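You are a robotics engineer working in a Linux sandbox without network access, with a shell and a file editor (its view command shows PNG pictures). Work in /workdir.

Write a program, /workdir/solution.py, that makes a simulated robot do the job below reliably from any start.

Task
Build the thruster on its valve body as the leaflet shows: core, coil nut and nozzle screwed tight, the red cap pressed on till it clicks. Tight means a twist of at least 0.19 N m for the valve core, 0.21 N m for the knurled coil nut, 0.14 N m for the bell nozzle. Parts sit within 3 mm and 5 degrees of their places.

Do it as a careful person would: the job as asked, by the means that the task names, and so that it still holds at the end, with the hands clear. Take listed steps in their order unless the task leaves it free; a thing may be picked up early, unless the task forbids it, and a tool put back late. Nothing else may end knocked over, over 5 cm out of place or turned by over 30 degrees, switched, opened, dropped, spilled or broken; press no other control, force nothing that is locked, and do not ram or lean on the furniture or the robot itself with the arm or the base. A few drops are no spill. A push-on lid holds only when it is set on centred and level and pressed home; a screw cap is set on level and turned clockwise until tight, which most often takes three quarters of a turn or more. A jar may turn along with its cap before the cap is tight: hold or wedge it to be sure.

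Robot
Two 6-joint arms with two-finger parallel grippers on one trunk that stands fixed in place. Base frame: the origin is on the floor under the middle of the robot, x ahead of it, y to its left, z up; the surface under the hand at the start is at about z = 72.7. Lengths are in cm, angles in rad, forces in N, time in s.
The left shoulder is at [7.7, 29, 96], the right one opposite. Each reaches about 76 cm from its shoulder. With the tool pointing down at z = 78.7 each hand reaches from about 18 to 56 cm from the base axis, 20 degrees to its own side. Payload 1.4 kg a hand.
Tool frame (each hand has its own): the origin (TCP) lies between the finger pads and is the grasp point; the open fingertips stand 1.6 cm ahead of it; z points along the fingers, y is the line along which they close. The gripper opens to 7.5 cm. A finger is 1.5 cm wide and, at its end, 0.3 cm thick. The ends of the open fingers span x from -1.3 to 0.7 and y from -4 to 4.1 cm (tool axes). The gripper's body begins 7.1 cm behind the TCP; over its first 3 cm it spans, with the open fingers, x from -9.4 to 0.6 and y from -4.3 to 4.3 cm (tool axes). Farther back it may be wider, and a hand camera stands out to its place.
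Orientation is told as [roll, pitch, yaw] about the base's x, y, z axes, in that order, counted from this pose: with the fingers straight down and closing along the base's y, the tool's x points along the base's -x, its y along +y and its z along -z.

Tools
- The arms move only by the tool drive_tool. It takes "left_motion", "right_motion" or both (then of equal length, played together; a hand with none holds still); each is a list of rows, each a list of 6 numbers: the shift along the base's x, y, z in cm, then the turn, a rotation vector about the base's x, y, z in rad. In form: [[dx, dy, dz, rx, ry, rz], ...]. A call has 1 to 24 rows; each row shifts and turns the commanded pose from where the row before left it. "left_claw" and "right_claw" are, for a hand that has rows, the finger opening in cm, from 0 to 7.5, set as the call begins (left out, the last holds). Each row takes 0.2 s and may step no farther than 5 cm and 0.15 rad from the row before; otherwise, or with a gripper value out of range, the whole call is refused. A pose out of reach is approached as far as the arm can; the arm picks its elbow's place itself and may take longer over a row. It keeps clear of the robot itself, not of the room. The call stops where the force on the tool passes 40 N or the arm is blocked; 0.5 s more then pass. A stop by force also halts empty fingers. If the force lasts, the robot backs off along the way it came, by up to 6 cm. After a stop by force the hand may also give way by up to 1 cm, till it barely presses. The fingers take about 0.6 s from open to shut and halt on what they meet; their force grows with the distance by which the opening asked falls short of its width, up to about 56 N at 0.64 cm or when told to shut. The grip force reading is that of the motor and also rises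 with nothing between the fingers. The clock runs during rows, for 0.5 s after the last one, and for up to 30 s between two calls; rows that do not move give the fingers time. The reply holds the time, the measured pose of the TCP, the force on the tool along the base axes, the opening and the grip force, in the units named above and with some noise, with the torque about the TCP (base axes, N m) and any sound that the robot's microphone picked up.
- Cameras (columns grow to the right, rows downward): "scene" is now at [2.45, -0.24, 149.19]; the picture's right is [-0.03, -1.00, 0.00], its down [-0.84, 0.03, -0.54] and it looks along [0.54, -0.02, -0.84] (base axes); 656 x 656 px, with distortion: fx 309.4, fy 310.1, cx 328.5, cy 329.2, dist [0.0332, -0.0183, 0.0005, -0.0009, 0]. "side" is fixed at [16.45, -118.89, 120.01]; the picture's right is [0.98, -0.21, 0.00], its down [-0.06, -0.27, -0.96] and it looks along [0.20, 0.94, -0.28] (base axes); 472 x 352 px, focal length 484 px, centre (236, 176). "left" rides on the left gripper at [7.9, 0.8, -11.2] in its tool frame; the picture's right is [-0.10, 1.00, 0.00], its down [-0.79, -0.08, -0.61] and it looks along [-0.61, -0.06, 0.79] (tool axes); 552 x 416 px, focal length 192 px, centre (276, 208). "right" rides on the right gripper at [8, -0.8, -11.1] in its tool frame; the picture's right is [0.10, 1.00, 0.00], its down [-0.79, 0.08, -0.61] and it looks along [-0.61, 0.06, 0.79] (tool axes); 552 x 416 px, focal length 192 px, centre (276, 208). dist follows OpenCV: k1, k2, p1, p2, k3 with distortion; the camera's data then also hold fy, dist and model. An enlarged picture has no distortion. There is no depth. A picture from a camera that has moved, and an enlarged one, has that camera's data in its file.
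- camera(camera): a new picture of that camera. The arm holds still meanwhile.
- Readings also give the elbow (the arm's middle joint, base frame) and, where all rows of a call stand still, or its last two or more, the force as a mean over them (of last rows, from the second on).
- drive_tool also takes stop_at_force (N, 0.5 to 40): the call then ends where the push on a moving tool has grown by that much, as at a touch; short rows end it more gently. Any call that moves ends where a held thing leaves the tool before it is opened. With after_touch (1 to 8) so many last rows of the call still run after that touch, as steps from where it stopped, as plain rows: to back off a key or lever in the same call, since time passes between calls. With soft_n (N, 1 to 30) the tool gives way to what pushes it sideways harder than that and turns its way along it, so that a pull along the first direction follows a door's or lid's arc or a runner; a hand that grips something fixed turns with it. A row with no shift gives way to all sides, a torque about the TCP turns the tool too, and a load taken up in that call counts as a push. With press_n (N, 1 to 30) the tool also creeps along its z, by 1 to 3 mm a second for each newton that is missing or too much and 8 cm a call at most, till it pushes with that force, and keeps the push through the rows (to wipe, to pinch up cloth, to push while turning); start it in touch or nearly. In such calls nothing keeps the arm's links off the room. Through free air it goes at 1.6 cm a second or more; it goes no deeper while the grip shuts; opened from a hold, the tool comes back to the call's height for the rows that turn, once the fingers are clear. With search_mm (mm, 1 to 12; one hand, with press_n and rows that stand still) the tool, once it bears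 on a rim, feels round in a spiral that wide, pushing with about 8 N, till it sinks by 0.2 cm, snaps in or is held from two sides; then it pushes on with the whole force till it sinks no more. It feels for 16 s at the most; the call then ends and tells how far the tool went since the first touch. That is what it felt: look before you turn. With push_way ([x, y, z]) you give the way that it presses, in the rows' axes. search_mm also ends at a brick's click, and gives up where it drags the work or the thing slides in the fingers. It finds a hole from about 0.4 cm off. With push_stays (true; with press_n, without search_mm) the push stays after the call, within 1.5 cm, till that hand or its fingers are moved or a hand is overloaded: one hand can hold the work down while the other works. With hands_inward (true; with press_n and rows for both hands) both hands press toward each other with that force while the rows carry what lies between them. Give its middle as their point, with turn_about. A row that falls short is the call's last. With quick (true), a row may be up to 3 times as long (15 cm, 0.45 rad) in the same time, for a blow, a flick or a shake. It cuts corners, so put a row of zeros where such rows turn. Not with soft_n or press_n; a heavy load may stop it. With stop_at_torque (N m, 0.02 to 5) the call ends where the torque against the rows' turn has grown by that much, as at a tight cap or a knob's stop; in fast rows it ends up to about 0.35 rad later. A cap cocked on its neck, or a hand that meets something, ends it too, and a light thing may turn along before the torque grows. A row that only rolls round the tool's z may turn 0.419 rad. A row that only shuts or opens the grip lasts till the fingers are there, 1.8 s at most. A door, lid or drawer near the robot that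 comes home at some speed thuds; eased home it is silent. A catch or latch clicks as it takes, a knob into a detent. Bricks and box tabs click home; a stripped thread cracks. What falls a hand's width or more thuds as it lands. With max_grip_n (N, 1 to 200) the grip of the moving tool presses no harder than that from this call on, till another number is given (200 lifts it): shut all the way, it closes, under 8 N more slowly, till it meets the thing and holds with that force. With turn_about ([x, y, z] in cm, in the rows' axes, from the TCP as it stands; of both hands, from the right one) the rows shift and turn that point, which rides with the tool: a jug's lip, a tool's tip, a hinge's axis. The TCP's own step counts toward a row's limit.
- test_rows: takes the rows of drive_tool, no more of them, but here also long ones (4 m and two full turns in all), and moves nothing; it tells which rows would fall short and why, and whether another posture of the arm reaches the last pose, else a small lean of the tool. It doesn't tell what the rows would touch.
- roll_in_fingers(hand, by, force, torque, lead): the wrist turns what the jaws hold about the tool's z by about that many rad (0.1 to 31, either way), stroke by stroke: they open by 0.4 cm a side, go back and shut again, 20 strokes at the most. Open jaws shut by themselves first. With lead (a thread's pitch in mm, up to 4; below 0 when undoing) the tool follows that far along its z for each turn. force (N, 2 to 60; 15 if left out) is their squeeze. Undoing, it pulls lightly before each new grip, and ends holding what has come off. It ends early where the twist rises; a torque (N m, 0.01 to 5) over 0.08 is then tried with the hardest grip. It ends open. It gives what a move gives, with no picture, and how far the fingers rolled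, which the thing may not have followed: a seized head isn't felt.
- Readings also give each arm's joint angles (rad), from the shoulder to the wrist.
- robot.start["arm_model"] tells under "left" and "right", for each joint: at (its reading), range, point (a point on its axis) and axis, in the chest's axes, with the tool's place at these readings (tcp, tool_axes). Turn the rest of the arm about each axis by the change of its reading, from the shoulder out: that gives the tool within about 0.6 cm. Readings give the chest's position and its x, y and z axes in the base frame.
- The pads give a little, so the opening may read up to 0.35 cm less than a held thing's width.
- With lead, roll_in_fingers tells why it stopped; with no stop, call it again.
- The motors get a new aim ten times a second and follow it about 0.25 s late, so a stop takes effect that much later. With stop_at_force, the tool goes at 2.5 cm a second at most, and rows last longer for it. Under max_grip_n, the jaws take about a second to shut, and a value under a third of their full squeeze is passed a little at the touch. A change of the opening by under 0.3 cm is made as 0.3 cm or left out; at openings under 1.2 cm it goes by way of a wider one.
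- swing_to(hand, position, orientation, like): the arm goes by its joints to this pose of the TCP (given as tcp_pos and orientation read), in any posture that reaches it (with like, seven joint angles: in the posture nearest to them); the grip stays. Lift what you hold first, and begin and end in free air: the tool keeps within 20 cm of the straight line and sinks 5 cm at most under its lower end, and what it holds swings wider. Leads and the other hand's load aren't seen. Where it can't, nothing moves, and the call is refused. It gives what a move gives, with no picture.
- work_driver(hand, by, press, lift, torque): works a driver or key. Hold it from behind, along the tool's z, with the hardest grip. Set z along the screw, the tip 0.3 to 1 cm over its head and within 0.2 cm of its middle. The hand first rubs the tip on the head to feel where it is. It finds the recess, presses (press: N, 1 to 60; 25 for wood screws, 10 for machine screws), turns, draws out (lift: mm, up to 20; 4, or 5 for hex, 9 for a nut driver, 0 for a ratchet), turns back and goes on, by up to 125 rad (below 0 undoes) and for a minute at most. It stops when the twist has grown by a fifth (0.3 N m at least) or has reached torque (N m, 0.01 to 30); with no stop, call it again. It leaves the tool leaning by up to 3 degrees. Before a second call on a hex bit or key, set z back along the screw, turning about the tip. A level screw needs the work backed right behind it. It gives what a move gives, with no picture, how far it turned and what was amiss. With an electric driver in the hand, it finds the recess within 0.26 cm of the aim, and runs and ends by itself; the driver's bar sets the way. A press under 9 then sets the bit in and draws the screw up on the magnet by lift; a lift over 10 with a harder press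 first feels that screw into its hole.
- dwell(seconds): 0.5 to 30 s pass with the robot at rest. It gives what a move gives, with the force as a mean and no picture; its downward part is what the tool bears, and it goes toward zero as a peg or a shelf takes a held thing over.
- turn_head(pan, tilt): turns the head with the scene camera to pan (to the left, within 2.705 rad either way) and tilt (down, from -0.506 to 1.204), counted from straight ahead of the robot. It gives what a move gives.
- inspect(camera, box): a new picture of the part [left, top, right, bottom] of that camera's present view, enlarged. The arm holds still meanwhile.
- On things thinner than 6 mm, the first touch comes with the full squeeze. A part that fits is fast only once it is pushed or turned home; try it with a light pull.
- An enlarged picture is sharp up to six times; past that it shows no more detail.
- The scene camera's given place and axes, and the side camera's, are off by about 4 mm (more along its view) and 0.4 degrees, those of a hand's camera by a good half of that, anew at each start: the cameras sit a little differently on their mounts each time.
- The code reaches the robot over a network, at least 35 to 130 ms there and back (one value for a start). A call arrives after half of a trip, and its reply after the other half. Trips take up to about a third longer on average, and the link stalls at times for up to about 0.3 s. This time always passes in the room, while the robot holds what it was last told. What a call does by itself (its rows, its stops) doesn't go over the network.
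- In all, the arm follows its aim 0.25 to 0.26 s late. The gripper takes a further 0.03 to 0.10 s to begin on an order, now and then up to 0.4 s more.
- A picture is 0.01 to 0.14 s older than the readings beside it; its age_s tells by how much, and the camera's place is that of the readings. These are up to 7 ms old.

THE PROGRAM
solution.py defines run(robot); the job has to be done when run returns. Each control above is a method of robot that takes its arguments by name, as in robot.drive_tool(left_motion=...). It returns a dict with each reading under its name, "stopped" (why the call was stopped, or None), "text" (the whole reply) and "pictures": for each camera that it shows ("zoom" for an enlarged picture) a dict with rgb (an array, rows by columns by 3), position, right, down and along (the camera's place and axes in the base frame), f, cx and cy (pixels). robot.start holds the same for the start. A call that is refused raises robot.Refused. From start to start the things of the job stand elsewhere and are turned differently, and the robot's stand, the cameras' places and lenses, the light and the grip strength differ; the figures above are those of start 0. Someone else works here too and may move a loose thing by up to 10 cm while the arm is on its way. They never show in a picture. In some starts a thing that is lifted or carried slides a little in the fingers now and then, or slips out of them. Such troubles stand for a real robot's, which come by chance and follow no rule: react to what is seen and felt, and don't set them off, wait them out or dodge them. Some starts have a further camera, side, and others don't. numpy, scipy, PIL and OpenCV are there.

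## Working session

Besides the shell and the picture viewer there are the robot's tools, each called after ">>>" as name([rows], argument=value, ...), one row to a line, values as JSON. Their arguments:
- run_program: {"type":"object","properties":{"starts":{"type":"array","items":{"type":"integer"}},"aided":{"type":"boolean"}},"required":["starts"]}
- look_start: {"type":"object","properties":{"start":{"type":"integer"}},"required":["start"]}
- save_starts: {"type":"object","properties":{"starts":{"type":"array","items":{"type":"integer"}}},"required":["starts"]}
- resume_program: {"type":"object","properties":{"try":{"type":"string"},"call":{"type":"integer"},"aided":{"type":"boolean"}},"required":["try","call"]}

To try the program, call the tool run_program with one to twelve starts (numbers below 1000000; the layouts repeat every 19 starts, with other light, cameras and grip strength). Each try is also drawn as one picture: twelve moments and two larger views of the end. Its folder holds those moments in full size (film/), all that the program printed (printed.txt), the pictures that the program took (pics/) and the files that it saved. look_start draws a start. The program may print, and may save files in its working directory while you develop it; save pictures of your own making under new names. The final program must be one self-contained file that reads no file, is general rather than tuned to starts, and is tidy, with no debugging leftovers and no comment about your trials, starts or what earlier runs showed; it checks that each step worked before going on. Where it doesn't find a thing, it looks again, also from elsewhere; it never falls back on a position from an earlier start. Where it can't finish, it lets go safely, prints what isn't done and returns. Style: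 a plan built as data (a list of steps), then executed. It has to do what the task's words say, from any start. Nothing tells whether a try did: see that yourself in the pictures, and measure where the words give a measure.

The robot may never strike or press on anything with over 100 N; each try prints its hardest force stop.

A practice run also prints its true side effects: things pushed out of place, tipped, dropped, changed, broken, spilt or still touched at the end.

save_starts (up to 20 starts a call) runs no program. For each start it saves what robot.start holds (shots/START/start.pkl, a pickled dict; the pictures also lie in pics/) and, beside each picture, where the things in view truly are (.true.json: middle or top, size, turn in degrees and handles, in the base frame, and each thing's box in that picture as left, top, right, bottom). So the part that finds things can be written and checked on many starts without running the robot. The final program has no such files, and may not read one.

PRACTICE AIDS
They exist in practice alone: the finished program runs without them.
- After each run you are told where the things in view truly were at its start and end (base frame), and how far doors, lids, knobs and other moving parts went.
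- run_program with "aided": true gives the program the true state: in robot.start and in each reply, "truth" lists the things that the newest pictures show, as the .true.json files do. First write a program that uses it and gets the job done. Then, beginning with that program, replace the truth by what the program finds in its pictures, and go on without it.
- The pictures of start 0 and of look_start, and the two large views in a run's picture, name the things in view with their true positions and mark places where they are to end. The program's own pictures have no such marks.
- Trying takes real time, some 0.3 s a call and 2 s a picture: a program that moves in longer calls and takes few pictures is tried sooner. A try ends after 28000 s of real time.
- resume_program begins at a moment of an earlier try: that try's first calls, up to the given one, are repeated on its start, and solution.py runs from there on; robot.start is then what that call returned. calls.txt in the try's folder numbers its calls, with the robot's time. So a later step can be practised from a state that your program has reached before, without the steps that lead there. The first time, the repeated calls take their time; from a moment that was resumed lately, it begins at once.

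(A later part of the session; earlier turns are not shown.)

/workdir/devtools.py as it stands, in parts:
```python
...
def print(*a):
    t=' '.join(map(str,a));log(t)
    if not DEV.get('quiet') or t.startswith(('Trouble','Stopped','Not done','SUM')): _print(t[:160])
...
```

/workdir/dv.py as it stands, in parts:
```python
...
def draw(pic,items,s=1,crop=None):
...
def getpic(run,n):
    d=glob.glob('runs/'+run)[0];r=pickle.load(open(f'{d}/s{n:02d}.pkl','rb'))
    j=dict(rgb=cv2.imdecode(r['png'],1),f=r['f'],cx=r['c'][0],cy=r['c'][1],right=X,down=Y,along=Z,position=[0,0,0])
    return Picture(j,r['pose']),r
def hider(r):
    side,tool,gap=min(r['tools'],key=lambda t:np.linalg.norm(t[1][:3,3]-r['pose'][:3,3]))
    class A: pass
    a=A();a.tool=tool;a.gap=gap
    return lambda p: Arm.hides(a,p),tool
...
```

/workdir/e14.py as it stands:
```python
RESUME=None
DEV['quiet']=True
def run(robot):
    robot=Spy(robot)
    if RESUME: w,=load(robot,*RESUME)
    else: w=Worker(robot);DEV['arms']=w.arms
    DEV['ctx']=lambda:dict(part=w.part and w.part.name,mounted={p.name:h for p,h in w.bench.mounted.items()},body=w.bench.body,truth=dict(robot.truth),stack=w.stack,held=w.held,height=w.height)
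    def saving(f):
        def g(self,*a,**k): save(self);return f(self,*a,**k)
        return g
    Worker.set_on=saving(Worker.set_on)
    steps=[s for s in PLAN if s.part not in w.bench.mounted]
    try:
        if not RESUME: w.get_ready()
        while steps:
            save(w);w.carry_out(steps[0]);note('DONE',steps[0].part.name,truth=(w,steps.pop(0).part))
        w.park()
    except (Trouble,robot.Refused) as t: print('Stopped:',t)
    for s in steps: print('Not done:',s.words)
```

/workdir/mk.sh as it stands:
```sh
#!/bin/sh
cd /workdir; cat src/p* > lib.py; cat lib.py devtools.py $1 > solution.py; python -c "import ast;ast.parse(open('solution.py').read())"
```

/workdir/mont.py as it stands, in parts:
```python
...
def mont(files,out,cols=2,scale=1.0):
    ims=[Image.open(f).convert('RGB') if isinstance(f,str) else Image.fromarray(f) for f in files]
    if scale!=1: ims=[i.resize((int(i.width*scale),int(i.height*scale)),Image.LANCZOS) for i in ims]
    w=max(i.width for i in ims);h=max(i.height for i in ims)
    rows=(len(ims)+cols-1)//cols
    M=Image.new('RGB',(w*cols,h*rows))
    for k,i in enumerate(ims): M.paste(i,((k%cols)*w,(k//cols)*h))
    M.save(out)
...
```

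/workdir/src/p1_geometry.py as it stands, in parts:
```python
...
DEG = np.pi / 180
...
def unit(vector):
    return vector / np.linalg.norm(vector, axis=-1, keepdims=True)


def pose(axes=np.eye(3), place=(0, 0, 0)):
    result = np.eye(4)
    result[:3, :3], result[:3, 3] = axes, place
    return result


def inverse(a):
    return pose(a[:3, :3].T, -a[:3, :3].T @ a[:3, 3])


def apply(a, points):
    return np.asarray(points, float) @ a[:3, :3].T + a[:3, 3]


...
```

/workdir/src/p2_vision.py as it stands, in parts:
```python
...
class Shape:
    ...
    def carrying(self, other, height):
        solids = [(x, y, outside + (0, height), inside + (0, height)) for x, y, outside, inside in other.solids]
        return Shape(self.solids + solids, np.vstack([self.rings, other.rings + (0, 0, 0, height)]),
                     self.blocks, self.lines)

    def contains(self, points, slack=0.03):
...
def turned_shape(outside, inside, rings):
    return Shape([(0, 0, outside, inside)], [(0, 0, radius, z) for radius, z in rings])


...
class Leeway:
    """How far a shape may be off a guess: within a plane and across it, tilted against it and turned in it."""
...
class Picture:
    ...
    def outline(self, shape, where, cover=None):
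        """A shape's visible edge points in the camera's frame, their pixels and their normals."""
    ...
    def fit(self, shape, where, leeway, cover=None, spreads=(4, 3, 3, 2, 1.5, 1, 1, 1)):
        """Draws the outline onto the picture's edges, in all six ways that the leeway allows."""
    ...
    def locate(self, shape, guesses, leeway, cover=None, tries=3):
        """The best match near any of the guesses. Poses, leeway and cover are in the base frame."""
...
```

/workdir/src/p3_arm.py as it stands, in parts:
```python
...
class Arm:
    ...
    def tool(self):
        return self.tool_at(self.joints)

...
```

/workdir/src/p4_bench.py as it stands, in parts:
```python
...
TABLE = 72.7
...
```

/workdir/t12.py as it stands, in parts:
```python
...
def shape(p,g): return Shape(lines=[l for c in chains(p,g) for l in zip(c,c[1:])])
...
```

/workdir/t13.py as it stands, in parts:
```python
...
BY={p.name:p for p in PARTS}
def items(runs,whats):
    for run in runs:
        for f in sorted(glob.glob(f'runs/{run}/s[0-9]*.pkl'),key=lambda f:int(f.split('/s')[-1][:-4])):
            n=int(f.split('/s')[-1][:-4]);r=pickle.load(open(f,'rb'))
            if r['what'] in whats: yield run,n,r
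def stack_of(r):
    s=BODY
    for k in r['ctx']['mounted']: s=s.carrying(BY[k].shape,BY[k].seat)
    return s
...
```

View /workdir/v/a.png

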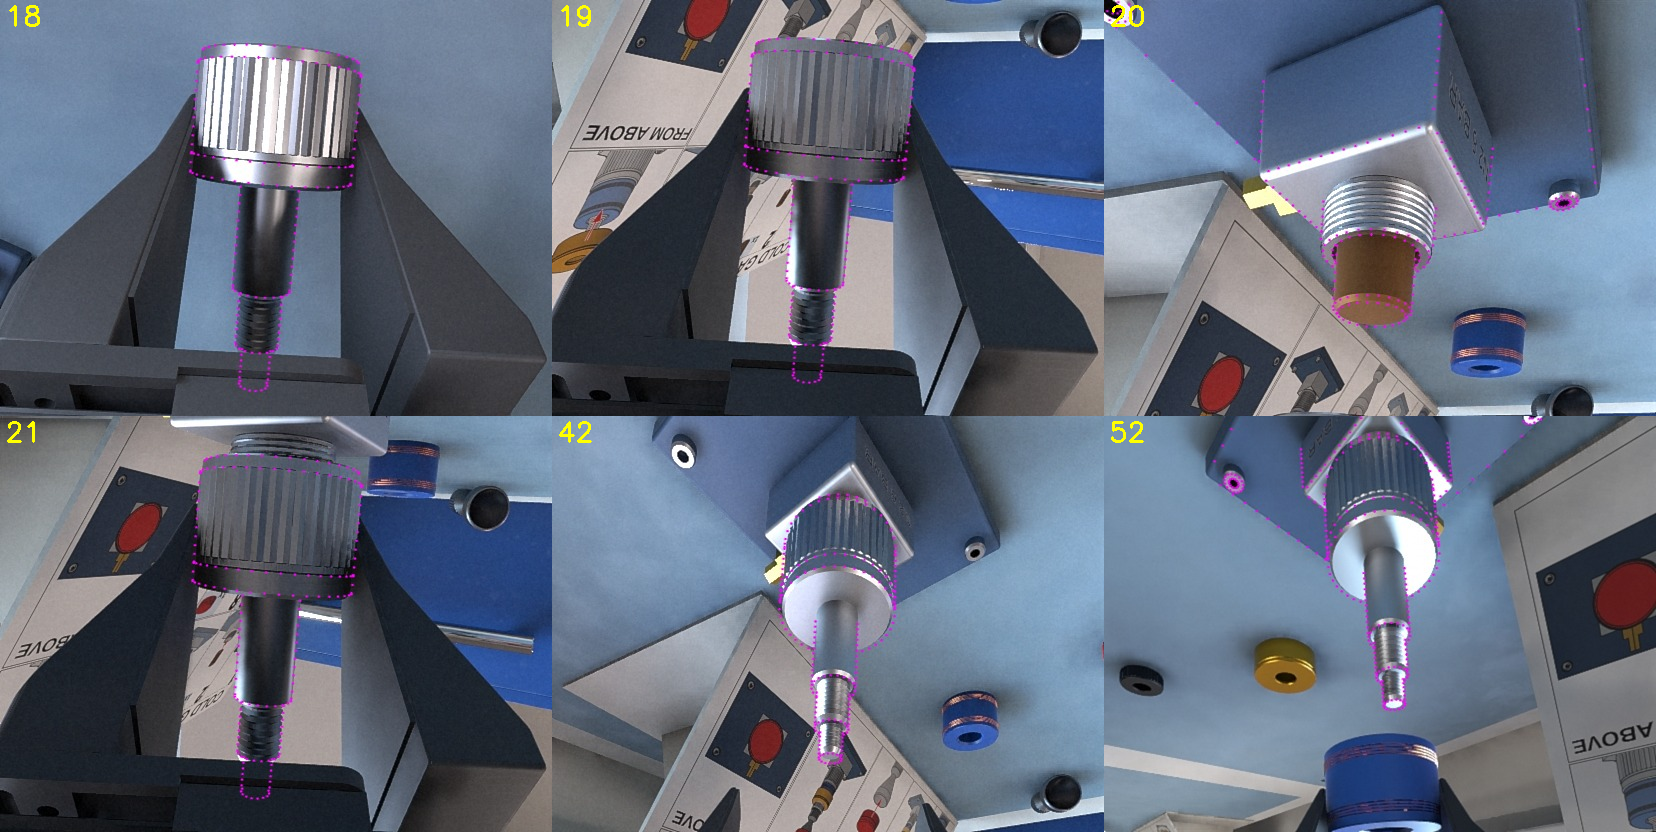

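```bash
cd /workdir; export OMP_NUM_THREADS=1 OPENBLAS_NUM_THREADS=1; cat > t14.py <<'E'
from t13 import *
# rectified side view of the mounted core, averaged over many pictures; pose from the body alone
acc=[];
for run,n,r in items(sys.argv[2:],['mounted']):
    if r['ctx']['part']!=sys.argv[1]: continue
    part=BY[r['ctx']['part']];pic,_=getpic(run,n);h,tool=hider(r);st=r['ctx']['stack'];S=stack_of(r)
    back=inverse(r['where']);sight=unit(r['where'][:3,3]-pic.pose[:3,3])
    m=pic.locate(S,[st],Leeway(sight,.2,.5,.6*DEG,.6*DEG),lambda p:h(p)|part.shape.contains(apply(back,p)))
    acc.append((run,n,pic,m,r,h))
print(len(acc))
ims=[]
for run,n,pic,m,r,h in [acc[0],acc[5],acc[len(acc)//2-1],acc[-1]]:
    where=m.pose@pose(place=(inverse(r['ctx']['stack'])@r['where'])[2,3]*Z)
    print(run,n,m.quality,(inverse(m.pose)@where)[2,3])
    ims.append(draw(pic,[(part.shape,inverse(pic.pose)@where,lambda p:h(apply(pic.pose,p)))],3,15))
mont(ims,'v/a.png',4,1.0)
E
python t14.py "valve core" 028_start1 028_start4
```

```text
22
028_start1 24 0.63461998929678 3.7989763974411943
028_start1 34 0.58196974896318 3.4758810320846862
028_start4 24 0.6798607457957604 3.810733689560905
028_start4 46 0.7559823557117527 3.2934639459737554
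```

View /workdir/v/a.png

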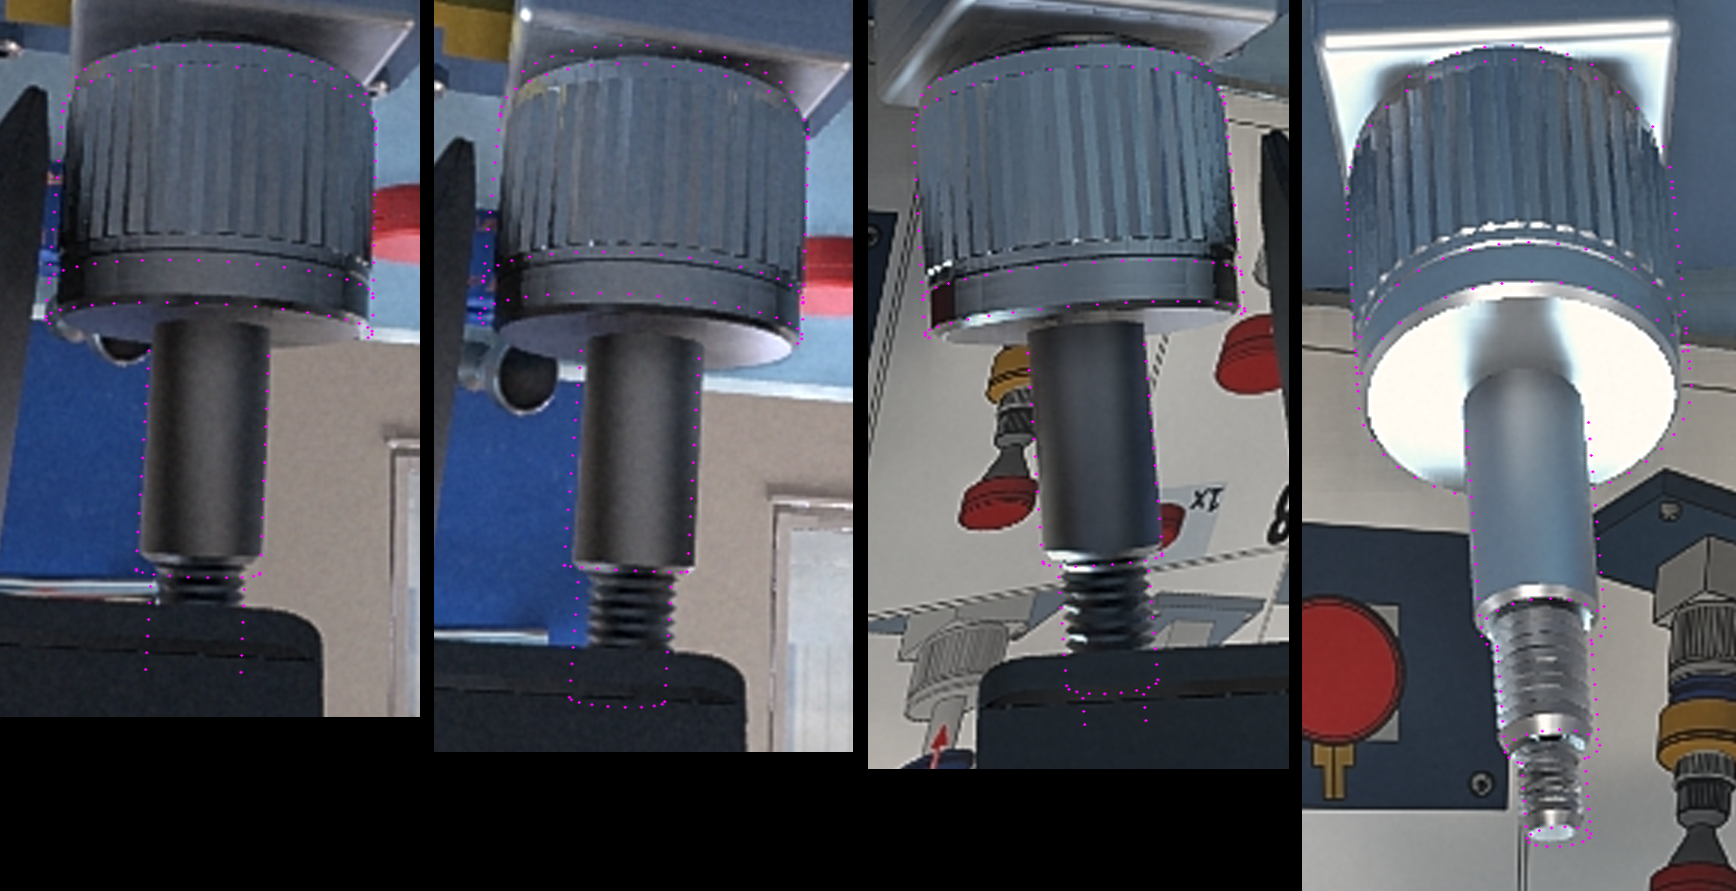

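```bash
cd /workdir; awk '/strokes 9.99/{f=1} f' runs/028_start1/log.txt | head -90
```

```text
422@728 strokes 9.99 50 10 -80
  425@734 stack 0.69 [0.16 0.23 0.15 -0.05 0.14 0.11] <117>
  425@734 mounted 0.69 [-0.09 -0.02 0.40] <118>
  427@736 back [0.07 -0.01 0.01]
  429@742 stroke 0.40 3.67 84.53 0.06 
  432@748 stack 0.69 [0.14 -0.13 0.24 -0.23 -0.21 -0.04] <119>
  432@748 mounted 0.67 [-0.11 -0.02 0.37] <120>
  434@750 back [-0.05 -0.04 0.11]
  436@756 stroke 0.37 3.70 84.58 0.06 
  439@761 stack 0.69 [0.05 -0.04 0.05 -0.13 -0.13 -0.01] <121>
  439@761 mounted 0.66 [-0.09 -0.01 0.33] <122>
  441@764 back [0.07 0.13 -0.00]
  443@770 stroke 0.33 3.67 84.87 0.06 
  446@775 stack 0.69 [-0.05 0.00 -0.04 0.01 0.08 -0.03] <123>
  446@775 mounted 0.65 [-0.07 -0.01 0.30] <124>
  448@778 back [0.06 -0.09 0.18]
  450@786 stroke 0.30 3.58 84.74 0.04 
  453@791 stack 0.68 [0.00 0.04 -0.04 0.02 -0.00 0.02] <125>
  453@791 mounted 0.64 [-0.08 -0.01 0.27] <126>
  453@791 back [-0.14 0.04 0.09]
  455@798 stroke 0.27 3.61 84.84 0.06 
  458@803 stack 0.69 [0.12 -0.12 0.14 -0.12 -0.13 -0.00] <127>
  458@803 mounted 0.65 [-0.11 -0.01 0.26] <128>
  458@803 back [0.05 0.06 0.03]
  460@810 stroke 0.26 3.67 84.47 0.11 
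  463@816 stack 0.67 [-0.09 0.10 -0.14 0.12 0.09 -0.01] <129>
  463@816 mounted 0.67 [-0.08 -0.02 0.22] <130>
  465@818 back [-0.12 -0.09 0.13]
  467@825 stroke 0.22 3.70 84.71 0.10 
  470@830 stack 0.68 [-0.04 -0.00 0.02 0.01 0.03 -0.03] <131>
  470@830 mounted 0.66 [-0.11 -0.02 0.20] <132>
  472@833 back [0.17 0.25 0.07]
  474@840 stroke 0.20 3.70 84.84 0.05 
  477@846 stack 0.71 [-0.02 0.02 0.00 0.03 0.07 0.03] <133>
  477@846 mounted 0.66 [-0.12 -0.02 0.16] <134>
  479@848 back [0.07 0.21 -0.03]
  481@854 stroke 0.16 3.64 84.81 0.06 
  484@859 stack 0.70 [0.05 -0.04 -0.02 -0.06 -0.04 0.04] <135>
  484@859 mounted 0.69 [-0.13 -0.02 0.14] <136>
  484@859 back [-0.03 -0.11 0.10]
  486@866 stroke 0.14 3.58 84.41 0.05 
  489@872 stack 0.70 [-0.03 0.07 -0.05 0.10 0.04 0.02] <137>
  489@872 mounted 0.66 [-0.14 -0.02 0.14] <138>
  489@872 back [-0.11 -0.02 -0.09]
  491@878 stroke 0.14 3.64 84.30 0.04 
  494@883 stack 0.68 [-0.06 -0.16 0.05 -0.10 -0.02 -0.08] <139>
  494@883 mounted 0.67 [-0.14 -0.02 0.11] <140>
  494@883 back [-0.12 -0.19 -0.02]
  496@889 stroke 0.11 3.67 67.42 -0.28 STOP
498@891 proof 0.11 76.14 0.39 T [52.0, -6.0, 86.9] y-159.0 t0
  501@896 stack 0.70 [0.05 0.06 0.04 0.05 -0.03 0.03] <141>
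  501@896 mounted 0.64 [-0.11 -0.02 0.05] <142>
  503@899 back [0.10 0.00 -0.36]
  505@902 stroke 0.05 3.58 5.93 -0.01 STOP
   STOP 506 stopped in row 5 (left hand): the held thing left the tool; the commanded pose is now the measured one
  506@904 proof 0.05 17.80 0.04
  507@908 stroke 0.05 0.00 84.50 0.07 
  510@913 stack 0.68 [-0.08 -0.21 -0.09 -0.18 0.18 -0.08] <143>
  510@913 mounted 0.69 [-0.14 -0.02 0.07] <144>
  512@916 back [0.21 -1.37 -0.03]
Trouble: the fingers did not close on the nozzle
515@921 strokes 10.21 50 10 -80
  517@924 stack 0.65 [-0.20 -0.14 -0.17 -0.10 -0.16 -0.01] <145>
517@924 mounted 0.73 [-0.06 -0.05 0.01] <146>
518@926 strokes 10.09 50 10 -80
  521@930 stack 0.68 [0.39 0.58 0.25 0.37 -0.10 0.18] <147>
  521@930 mounted 0.67 [-0.10 -0.03 0.05] <148>
  523@933 back [-0.22 1.24 -0.34]
Trouble: the fingers did not close on the nozzle
526@938 strokes 10.04 50 10 -80
  528@941 stack 0.56 [-0.37 -0.49 -0.31 -0.14 -0.04 0.02] <149>
528@941 mounted 0.76 [-0.07 0.00 0.03] <150>
529@943 strokes 10.04 50 10 -80
  532@947 stack 0.67 [0.04 -0.27 0.18 -0.33 0.06 0.08] <151>
  532@947 mounted 0.67 [-0.14 -0.02 0.08] <152>
  534@950 back [0.15 -1.54 0.15]
Trouble: the fingers did not close on the nozzle
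537@955 strokes 10.27 50 10 -80
  539@958 stack 0.66 [0.03 0.12 -0.12 0.03 -0.25 -0.05] <153>
539@958 mounted 0.72 [-0.07 -0.02 0.03] <154>
540@960 strokes 10.11 50 10 -80
  543@964 stack 0.68 [0.31 0.64 0.27 0.42 0.20 0.03] <155>
  543@964 mounted 0.71 [-0.09 -0.03 0.04] <156>
  545@967 back [-0.16 1.42 -0.42]
Trouble: the fingers did not close on the nozzle
548@972 strokes 10.04 50 10 -80
  550@975 stack 0.59 [-0.43 -0.49 -0.31 -0.13 0.06 -0.01] <157>
550@975 mounted 0.76 [-0.06 0.01 0.02] <158>
551@977 strokes 10.04 50 10 -80
  554@981 stack 0.69 [0.30 0.31 0.22 0.05 0.04 -0.09] <159>
```

```bash
cd /workdir; export OMP_NUM_THREADS=1 OPENBLAS_NUM_THREADS=1; nproc; sed -i 's/(z < -6.9) \& (x > -9.5)/(z < -5.6) \& (x > -9.5)/' src/p3_arm.py; ./mk.sh e14.py; cat > t15.py <<'E'
from t13 import *
from multiprocessing import Pool
# coordinate descent on a part's profile; the part stands on the body's axis at a free height
def core(p):
    R,Rk,k0,k1,g,H,c,s1,h1,s2,h2,s3,h3=p
    return turned_shape([(R-c,0),(R,c),(Rk,k0),(Rk,k1),(R,k1+.01),(R,H-c),(R-c,H),(s1,H+.001),(s1,h1),(s2,h1+.15),(s2,h2),(s3,h2+.15),(s3,h3-.1),(s3-.08,h3)],[(1.6,0),(1.47,.15),(1.47,2.6)],
      [(R-c,0),(1.47,.15),(Rk,k0),(Rk,k1),(R,g),(R,H-c),(s1,h1),(s2,h2),(s3-.08,h3)])
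P0=np.array([2.1,2.12,.3,2.48,2.7,3.3,.1,.8,6.2,.58,7.78,.38,9.1])
data=[]
for run,n,r in items(sys.argv[1:],['mounted','hold','stack','calib']):
    pn=r['ctx']['part'];mo=list(r['ctx']['mounted'])
    pic,_=getpic(run,n);h,tool=hider(r)
    if pn=='valve core' and r['what']=='mounted': data.append((pic,h,stack_of(r),r['ctx']['stack'],(inverse(r['ctx']['stack'])@r['where'])[2,3]))
    elif pn=='valve core' and r['what']=='hold': data.append((pic,h,None,r['where'],0))
    elif mo==['filter','valve core'] and (r['what']=='calib' or r['what']=='stack' and r['ctx']['held'] is not None and tool[2,3]>TABLE+13):
        r['ctx']['mounted']={};data.append((pic,h,stack_of(r),r['where'],3.45))
print(len(data))
def one(a):
    i,p,state=a;pic,h,S,_,_=data[i];where,ht=state;sh=core(p);back=inverse(pic.pose);cov=lambda q:h(apply(pic.pose,q))
    L=Leeway(Z,.3,.5,1*DEG,1*DEG);best=None
    for d in ((0,-.04,.04) if S is not None else (0,)):
        full=S.carrying(sh,ht+d) if S is not None else sh
        m=pic.fit(full,back@where,L,cov,(2,1.5,1,1))
        n=len(pic.outline(full,m.pose,cov)[0])
        if best is None or m.quality>best[0]: best=(m.quality,(pic.pose@m.pose,ht+d))
    return best
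states=[(d[3],d[4]) for d in data]
with Pool(4) as pool:
    def ev(p):
        o=pool.map(one,[(i,p,s) for i,s in enumerate(states)]);return np.mean([x[0] for x in o]),[x[1] for x in o]
    p=P0.copy()
    for k in range(4): q,states=ev(p)
    print(q)
    for step in (.04,.02):
        for i in range(len(p)):
            q,states=ev(p);q=ev(p)[0]
            for sg in (1,-1):
                moved=False
                for k in range(4):
                    t=p.copy();t[i]+=sg*step;qq,ss=ev(t)
                    if qq<=q+2e-4: break
                    p,q,moved=t,qq,True
                if moved: break
        print(q,p,flush=True)
    print([round(s[1],2) for s in states])
E
time python t15.py 028_start1 028_start4
```

```text
1
33
0.6519179137148025
0.6630968012914381 [2.1  2.16 0.34 2.48 2.7  3.3  0.1  0.8  6.2  0.58 7.82 0.38 9.1 ]
0.6700492606406464 [2.1  2.14 0.36 2.46 2.7  3.3  0.1  0.8  6.2  0.58 7.84 0.38 9.1 ]
[0, 0, 0, np.float64(3.68), np.float64(3.63), np.float64(3.58), np.float64(3.69), np.float64(3.63), np.float64(3.4), np.float64(3.41), np.float64(3.47), np.float64(3.4), np.float64(3.31), 3.33, 3.37, 3.37, 3.33, 0, 0, 0, np.float64(3.77), np.float64(3.73), np.float64(3.68), np.float64(3.64), np.float64(3.58), np.float64(3.57), np.float64(3.51), np.float64(3.48), np.float64(3.4), np.float64(3.4), np.float64(3.35), np.float64(3.25), 3.37]
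real	4m23.959s
user	8m31.514s
sys	0m0.600s
```

```bash
cd /workdir; cat an7.py; python an7.py 499 536 028_start1
```

```text
from an4 import *
runs=sys.argv[3:];prev={}
for n,k,r,l in recs(*runs):
    s='left' if 'left_motion' in k else 'right'
    if int(sys.argv[1])<=n<=int(sys.argv[2]):
        print(n,s[0],len(k[s+'_motion']),'t%.1f'%r['time_s'],' '.join('%.2f'%x for x in np.delete(r[s+'_joint angles'],2)),'| gap',r[s+'_finger_gap'],'F',r[s+'_ft_force'],(r['stopped'] or '')[:60])
499 l 1 t892.1 0.54 0.84 1.14 0.50 1.10 -0.51 | gap 5.4 F [-4.2, 1.9, -1.2] 
500 l 19 t896.5 0.80 0.97 0.86 0.76 2.29 0.73 | gap 5.4 F [3.4, -4.0, 0.1] 
502 l 2 t898.0 0.82 0.96 0.89 0.74 2.32 0.72 | gap 5.4 F [2.9, -3.0, 0.3] 
503 l 2 t899.0 0.82 0.95 0.89 0.74 2.32 0.72 | gap 5.4 F [2.4, -4.2, -0.3] 
504 l 1 t900.4 0.82 0.94 0.89 0.74 2.31 0.73 | gap 3.58 F [3.3, -2.9, -0.2] 
505 l 16 t901.9 0.79 0.82 1.13 0.51 2.19 0.57 | gap 3.58 F [-2.4, 2.3, -0.7] stopped in row 4 (left hand): the torque grew by the amount 
506 l 5 t904.2 0.77 0.78 1.22 0.33 2.03 0.38 | gap 0.0 F [-0.2, 0.1, -0.3] stopped in row 5 (left hand): the held thing left the tool; 
507 l 14 t907.7 0.53 0.87 1.06 0.58 1.02 -0.64 | gap 0.0 F [-4.9, 0.3, 1.2] 
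508 l 1 t908.9 0.52 0.88 1.03 0.58 1.01 -0.66 | gap 5.4 F [-2.2, 0.2, 2.5] 
509 l 19 t913.3 0.80 0.93 0.92 0.76 2.30 0.67 | gap 5.38 F [0.2, -0.5, 4.1] 
511 l 2 t914.8 0.80 0.93 0.93 0.74 2.29 0.66 | gap 5.35 F [-1.2, 2.0, 5.1] 
512 l 2 t915.8 0.80 0.93 0.93 0.74 2.28 0.64 | gap 5.32 F [-3.4, 5.2, 5.7] 
513 l 1 t918.8 0.79 0.92 0.95 0.72 2.25 0.61 | gap 0.36 F [-4.0, 4.9, 5.9] 
514 l 1 t919.8 0.79 0.91 0.95 0.72 2.24 0.62 | gap 5.49 F [-5.2, 5.4, 5.4] 
515 l 4 t921.2 0.81 0.93 0.83 0.74 2.17 0.64 | gap 5.57 F [-1.7, 2.1, -0.7] 
516 l 10 t924.0 0.68 0.77 1.16 0.45 1.55 0.03 | gap 5.57 F [2.4, -2.7, 0.3] 
518 l 6 t926.3 0.68 0.69 1.38 0.23 1.61 0.01 | gap 5.54 F [-0.6, -3.7, 2.0] 
519 l 1 t927.1 0.68 0.69 1.38 0.23 1.61 0.01 | gap 5.54 F [0.1, -3.5, 2.5] 
520 l 13 t930.4 0.81 0.97 0.87 0.70 2.26 0.69 | gap 5.54 F [1.2, -7.5, 2.9] 
522 l 2 t931.8 0.81 0.96 0.87 0.72 2.28 0.74 | gap 5.52 F [2.0, -6.3, 2.3] 
523 l 2 t932.8 0.81 0.96 0.87 0.72 2.28 0.74 | gap 5.49 F [1.3, -8.3, 2.4] 
524 l 1 t935.6 0.81 0.96 0.86 0.72 2.27 0.74 | gap 0.14 F [3.5, -8.2, 0.4] 
525 l 1 t937.0 0.82 0.96 0.86 0.73 2.29 0.73 | gap 5.52 F [3.3, -6.7, -0.4] 
526 l 4 t938.4 0.81 0.98 0.78 0.87 2.33 0.73 | gap 5.63 F [-2.1, -0.5, -1.1] 
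527 l 10 t941.1 0.65 0.60 1.42 0.27 1.76 -0.07 | gap 5.57 F [2.0, -3.7, 1.0] 
529 l 5 t943.1 0.67 0.70 1.39 0.21 1.69 0.00 | gap 5.54 F [-1.0, 5.2, 1.4] 
530 l 1 t944.0 0.67 0.70 1.39 0.21 1.69 0.00 | gap 5.54 F [-1.0, 5.0, 0.4] 
531 l 13 t947.2 0.80 0.89 1.00 0.68 2.29 0.66 | gap 5.54 F [1.1, -0.2, 2.5] 
533 l 2 t948.8 0.79 0.88 1.03 0.65 2.25 0.60 | gap 5.52 F [-0.3, 3.6, 5.0] 
534 l 2 t949.8 0.79 0.88 1.03 0.64 2.24 0.58 | gap 5.49 F [-0.4, 8.4, 4.2] 
535 l 1 t952.7 0.79 0.88 1.03 0.63 2.22 0.56 | gap 0.42 F [-3.3, 8.3, 5.5] 
536 l 1 t954.0 0.79 0.87 1.03 0.63 2.22 0.56 | gap 5.49 F [-2.5, 8.4, 6.3] 
```

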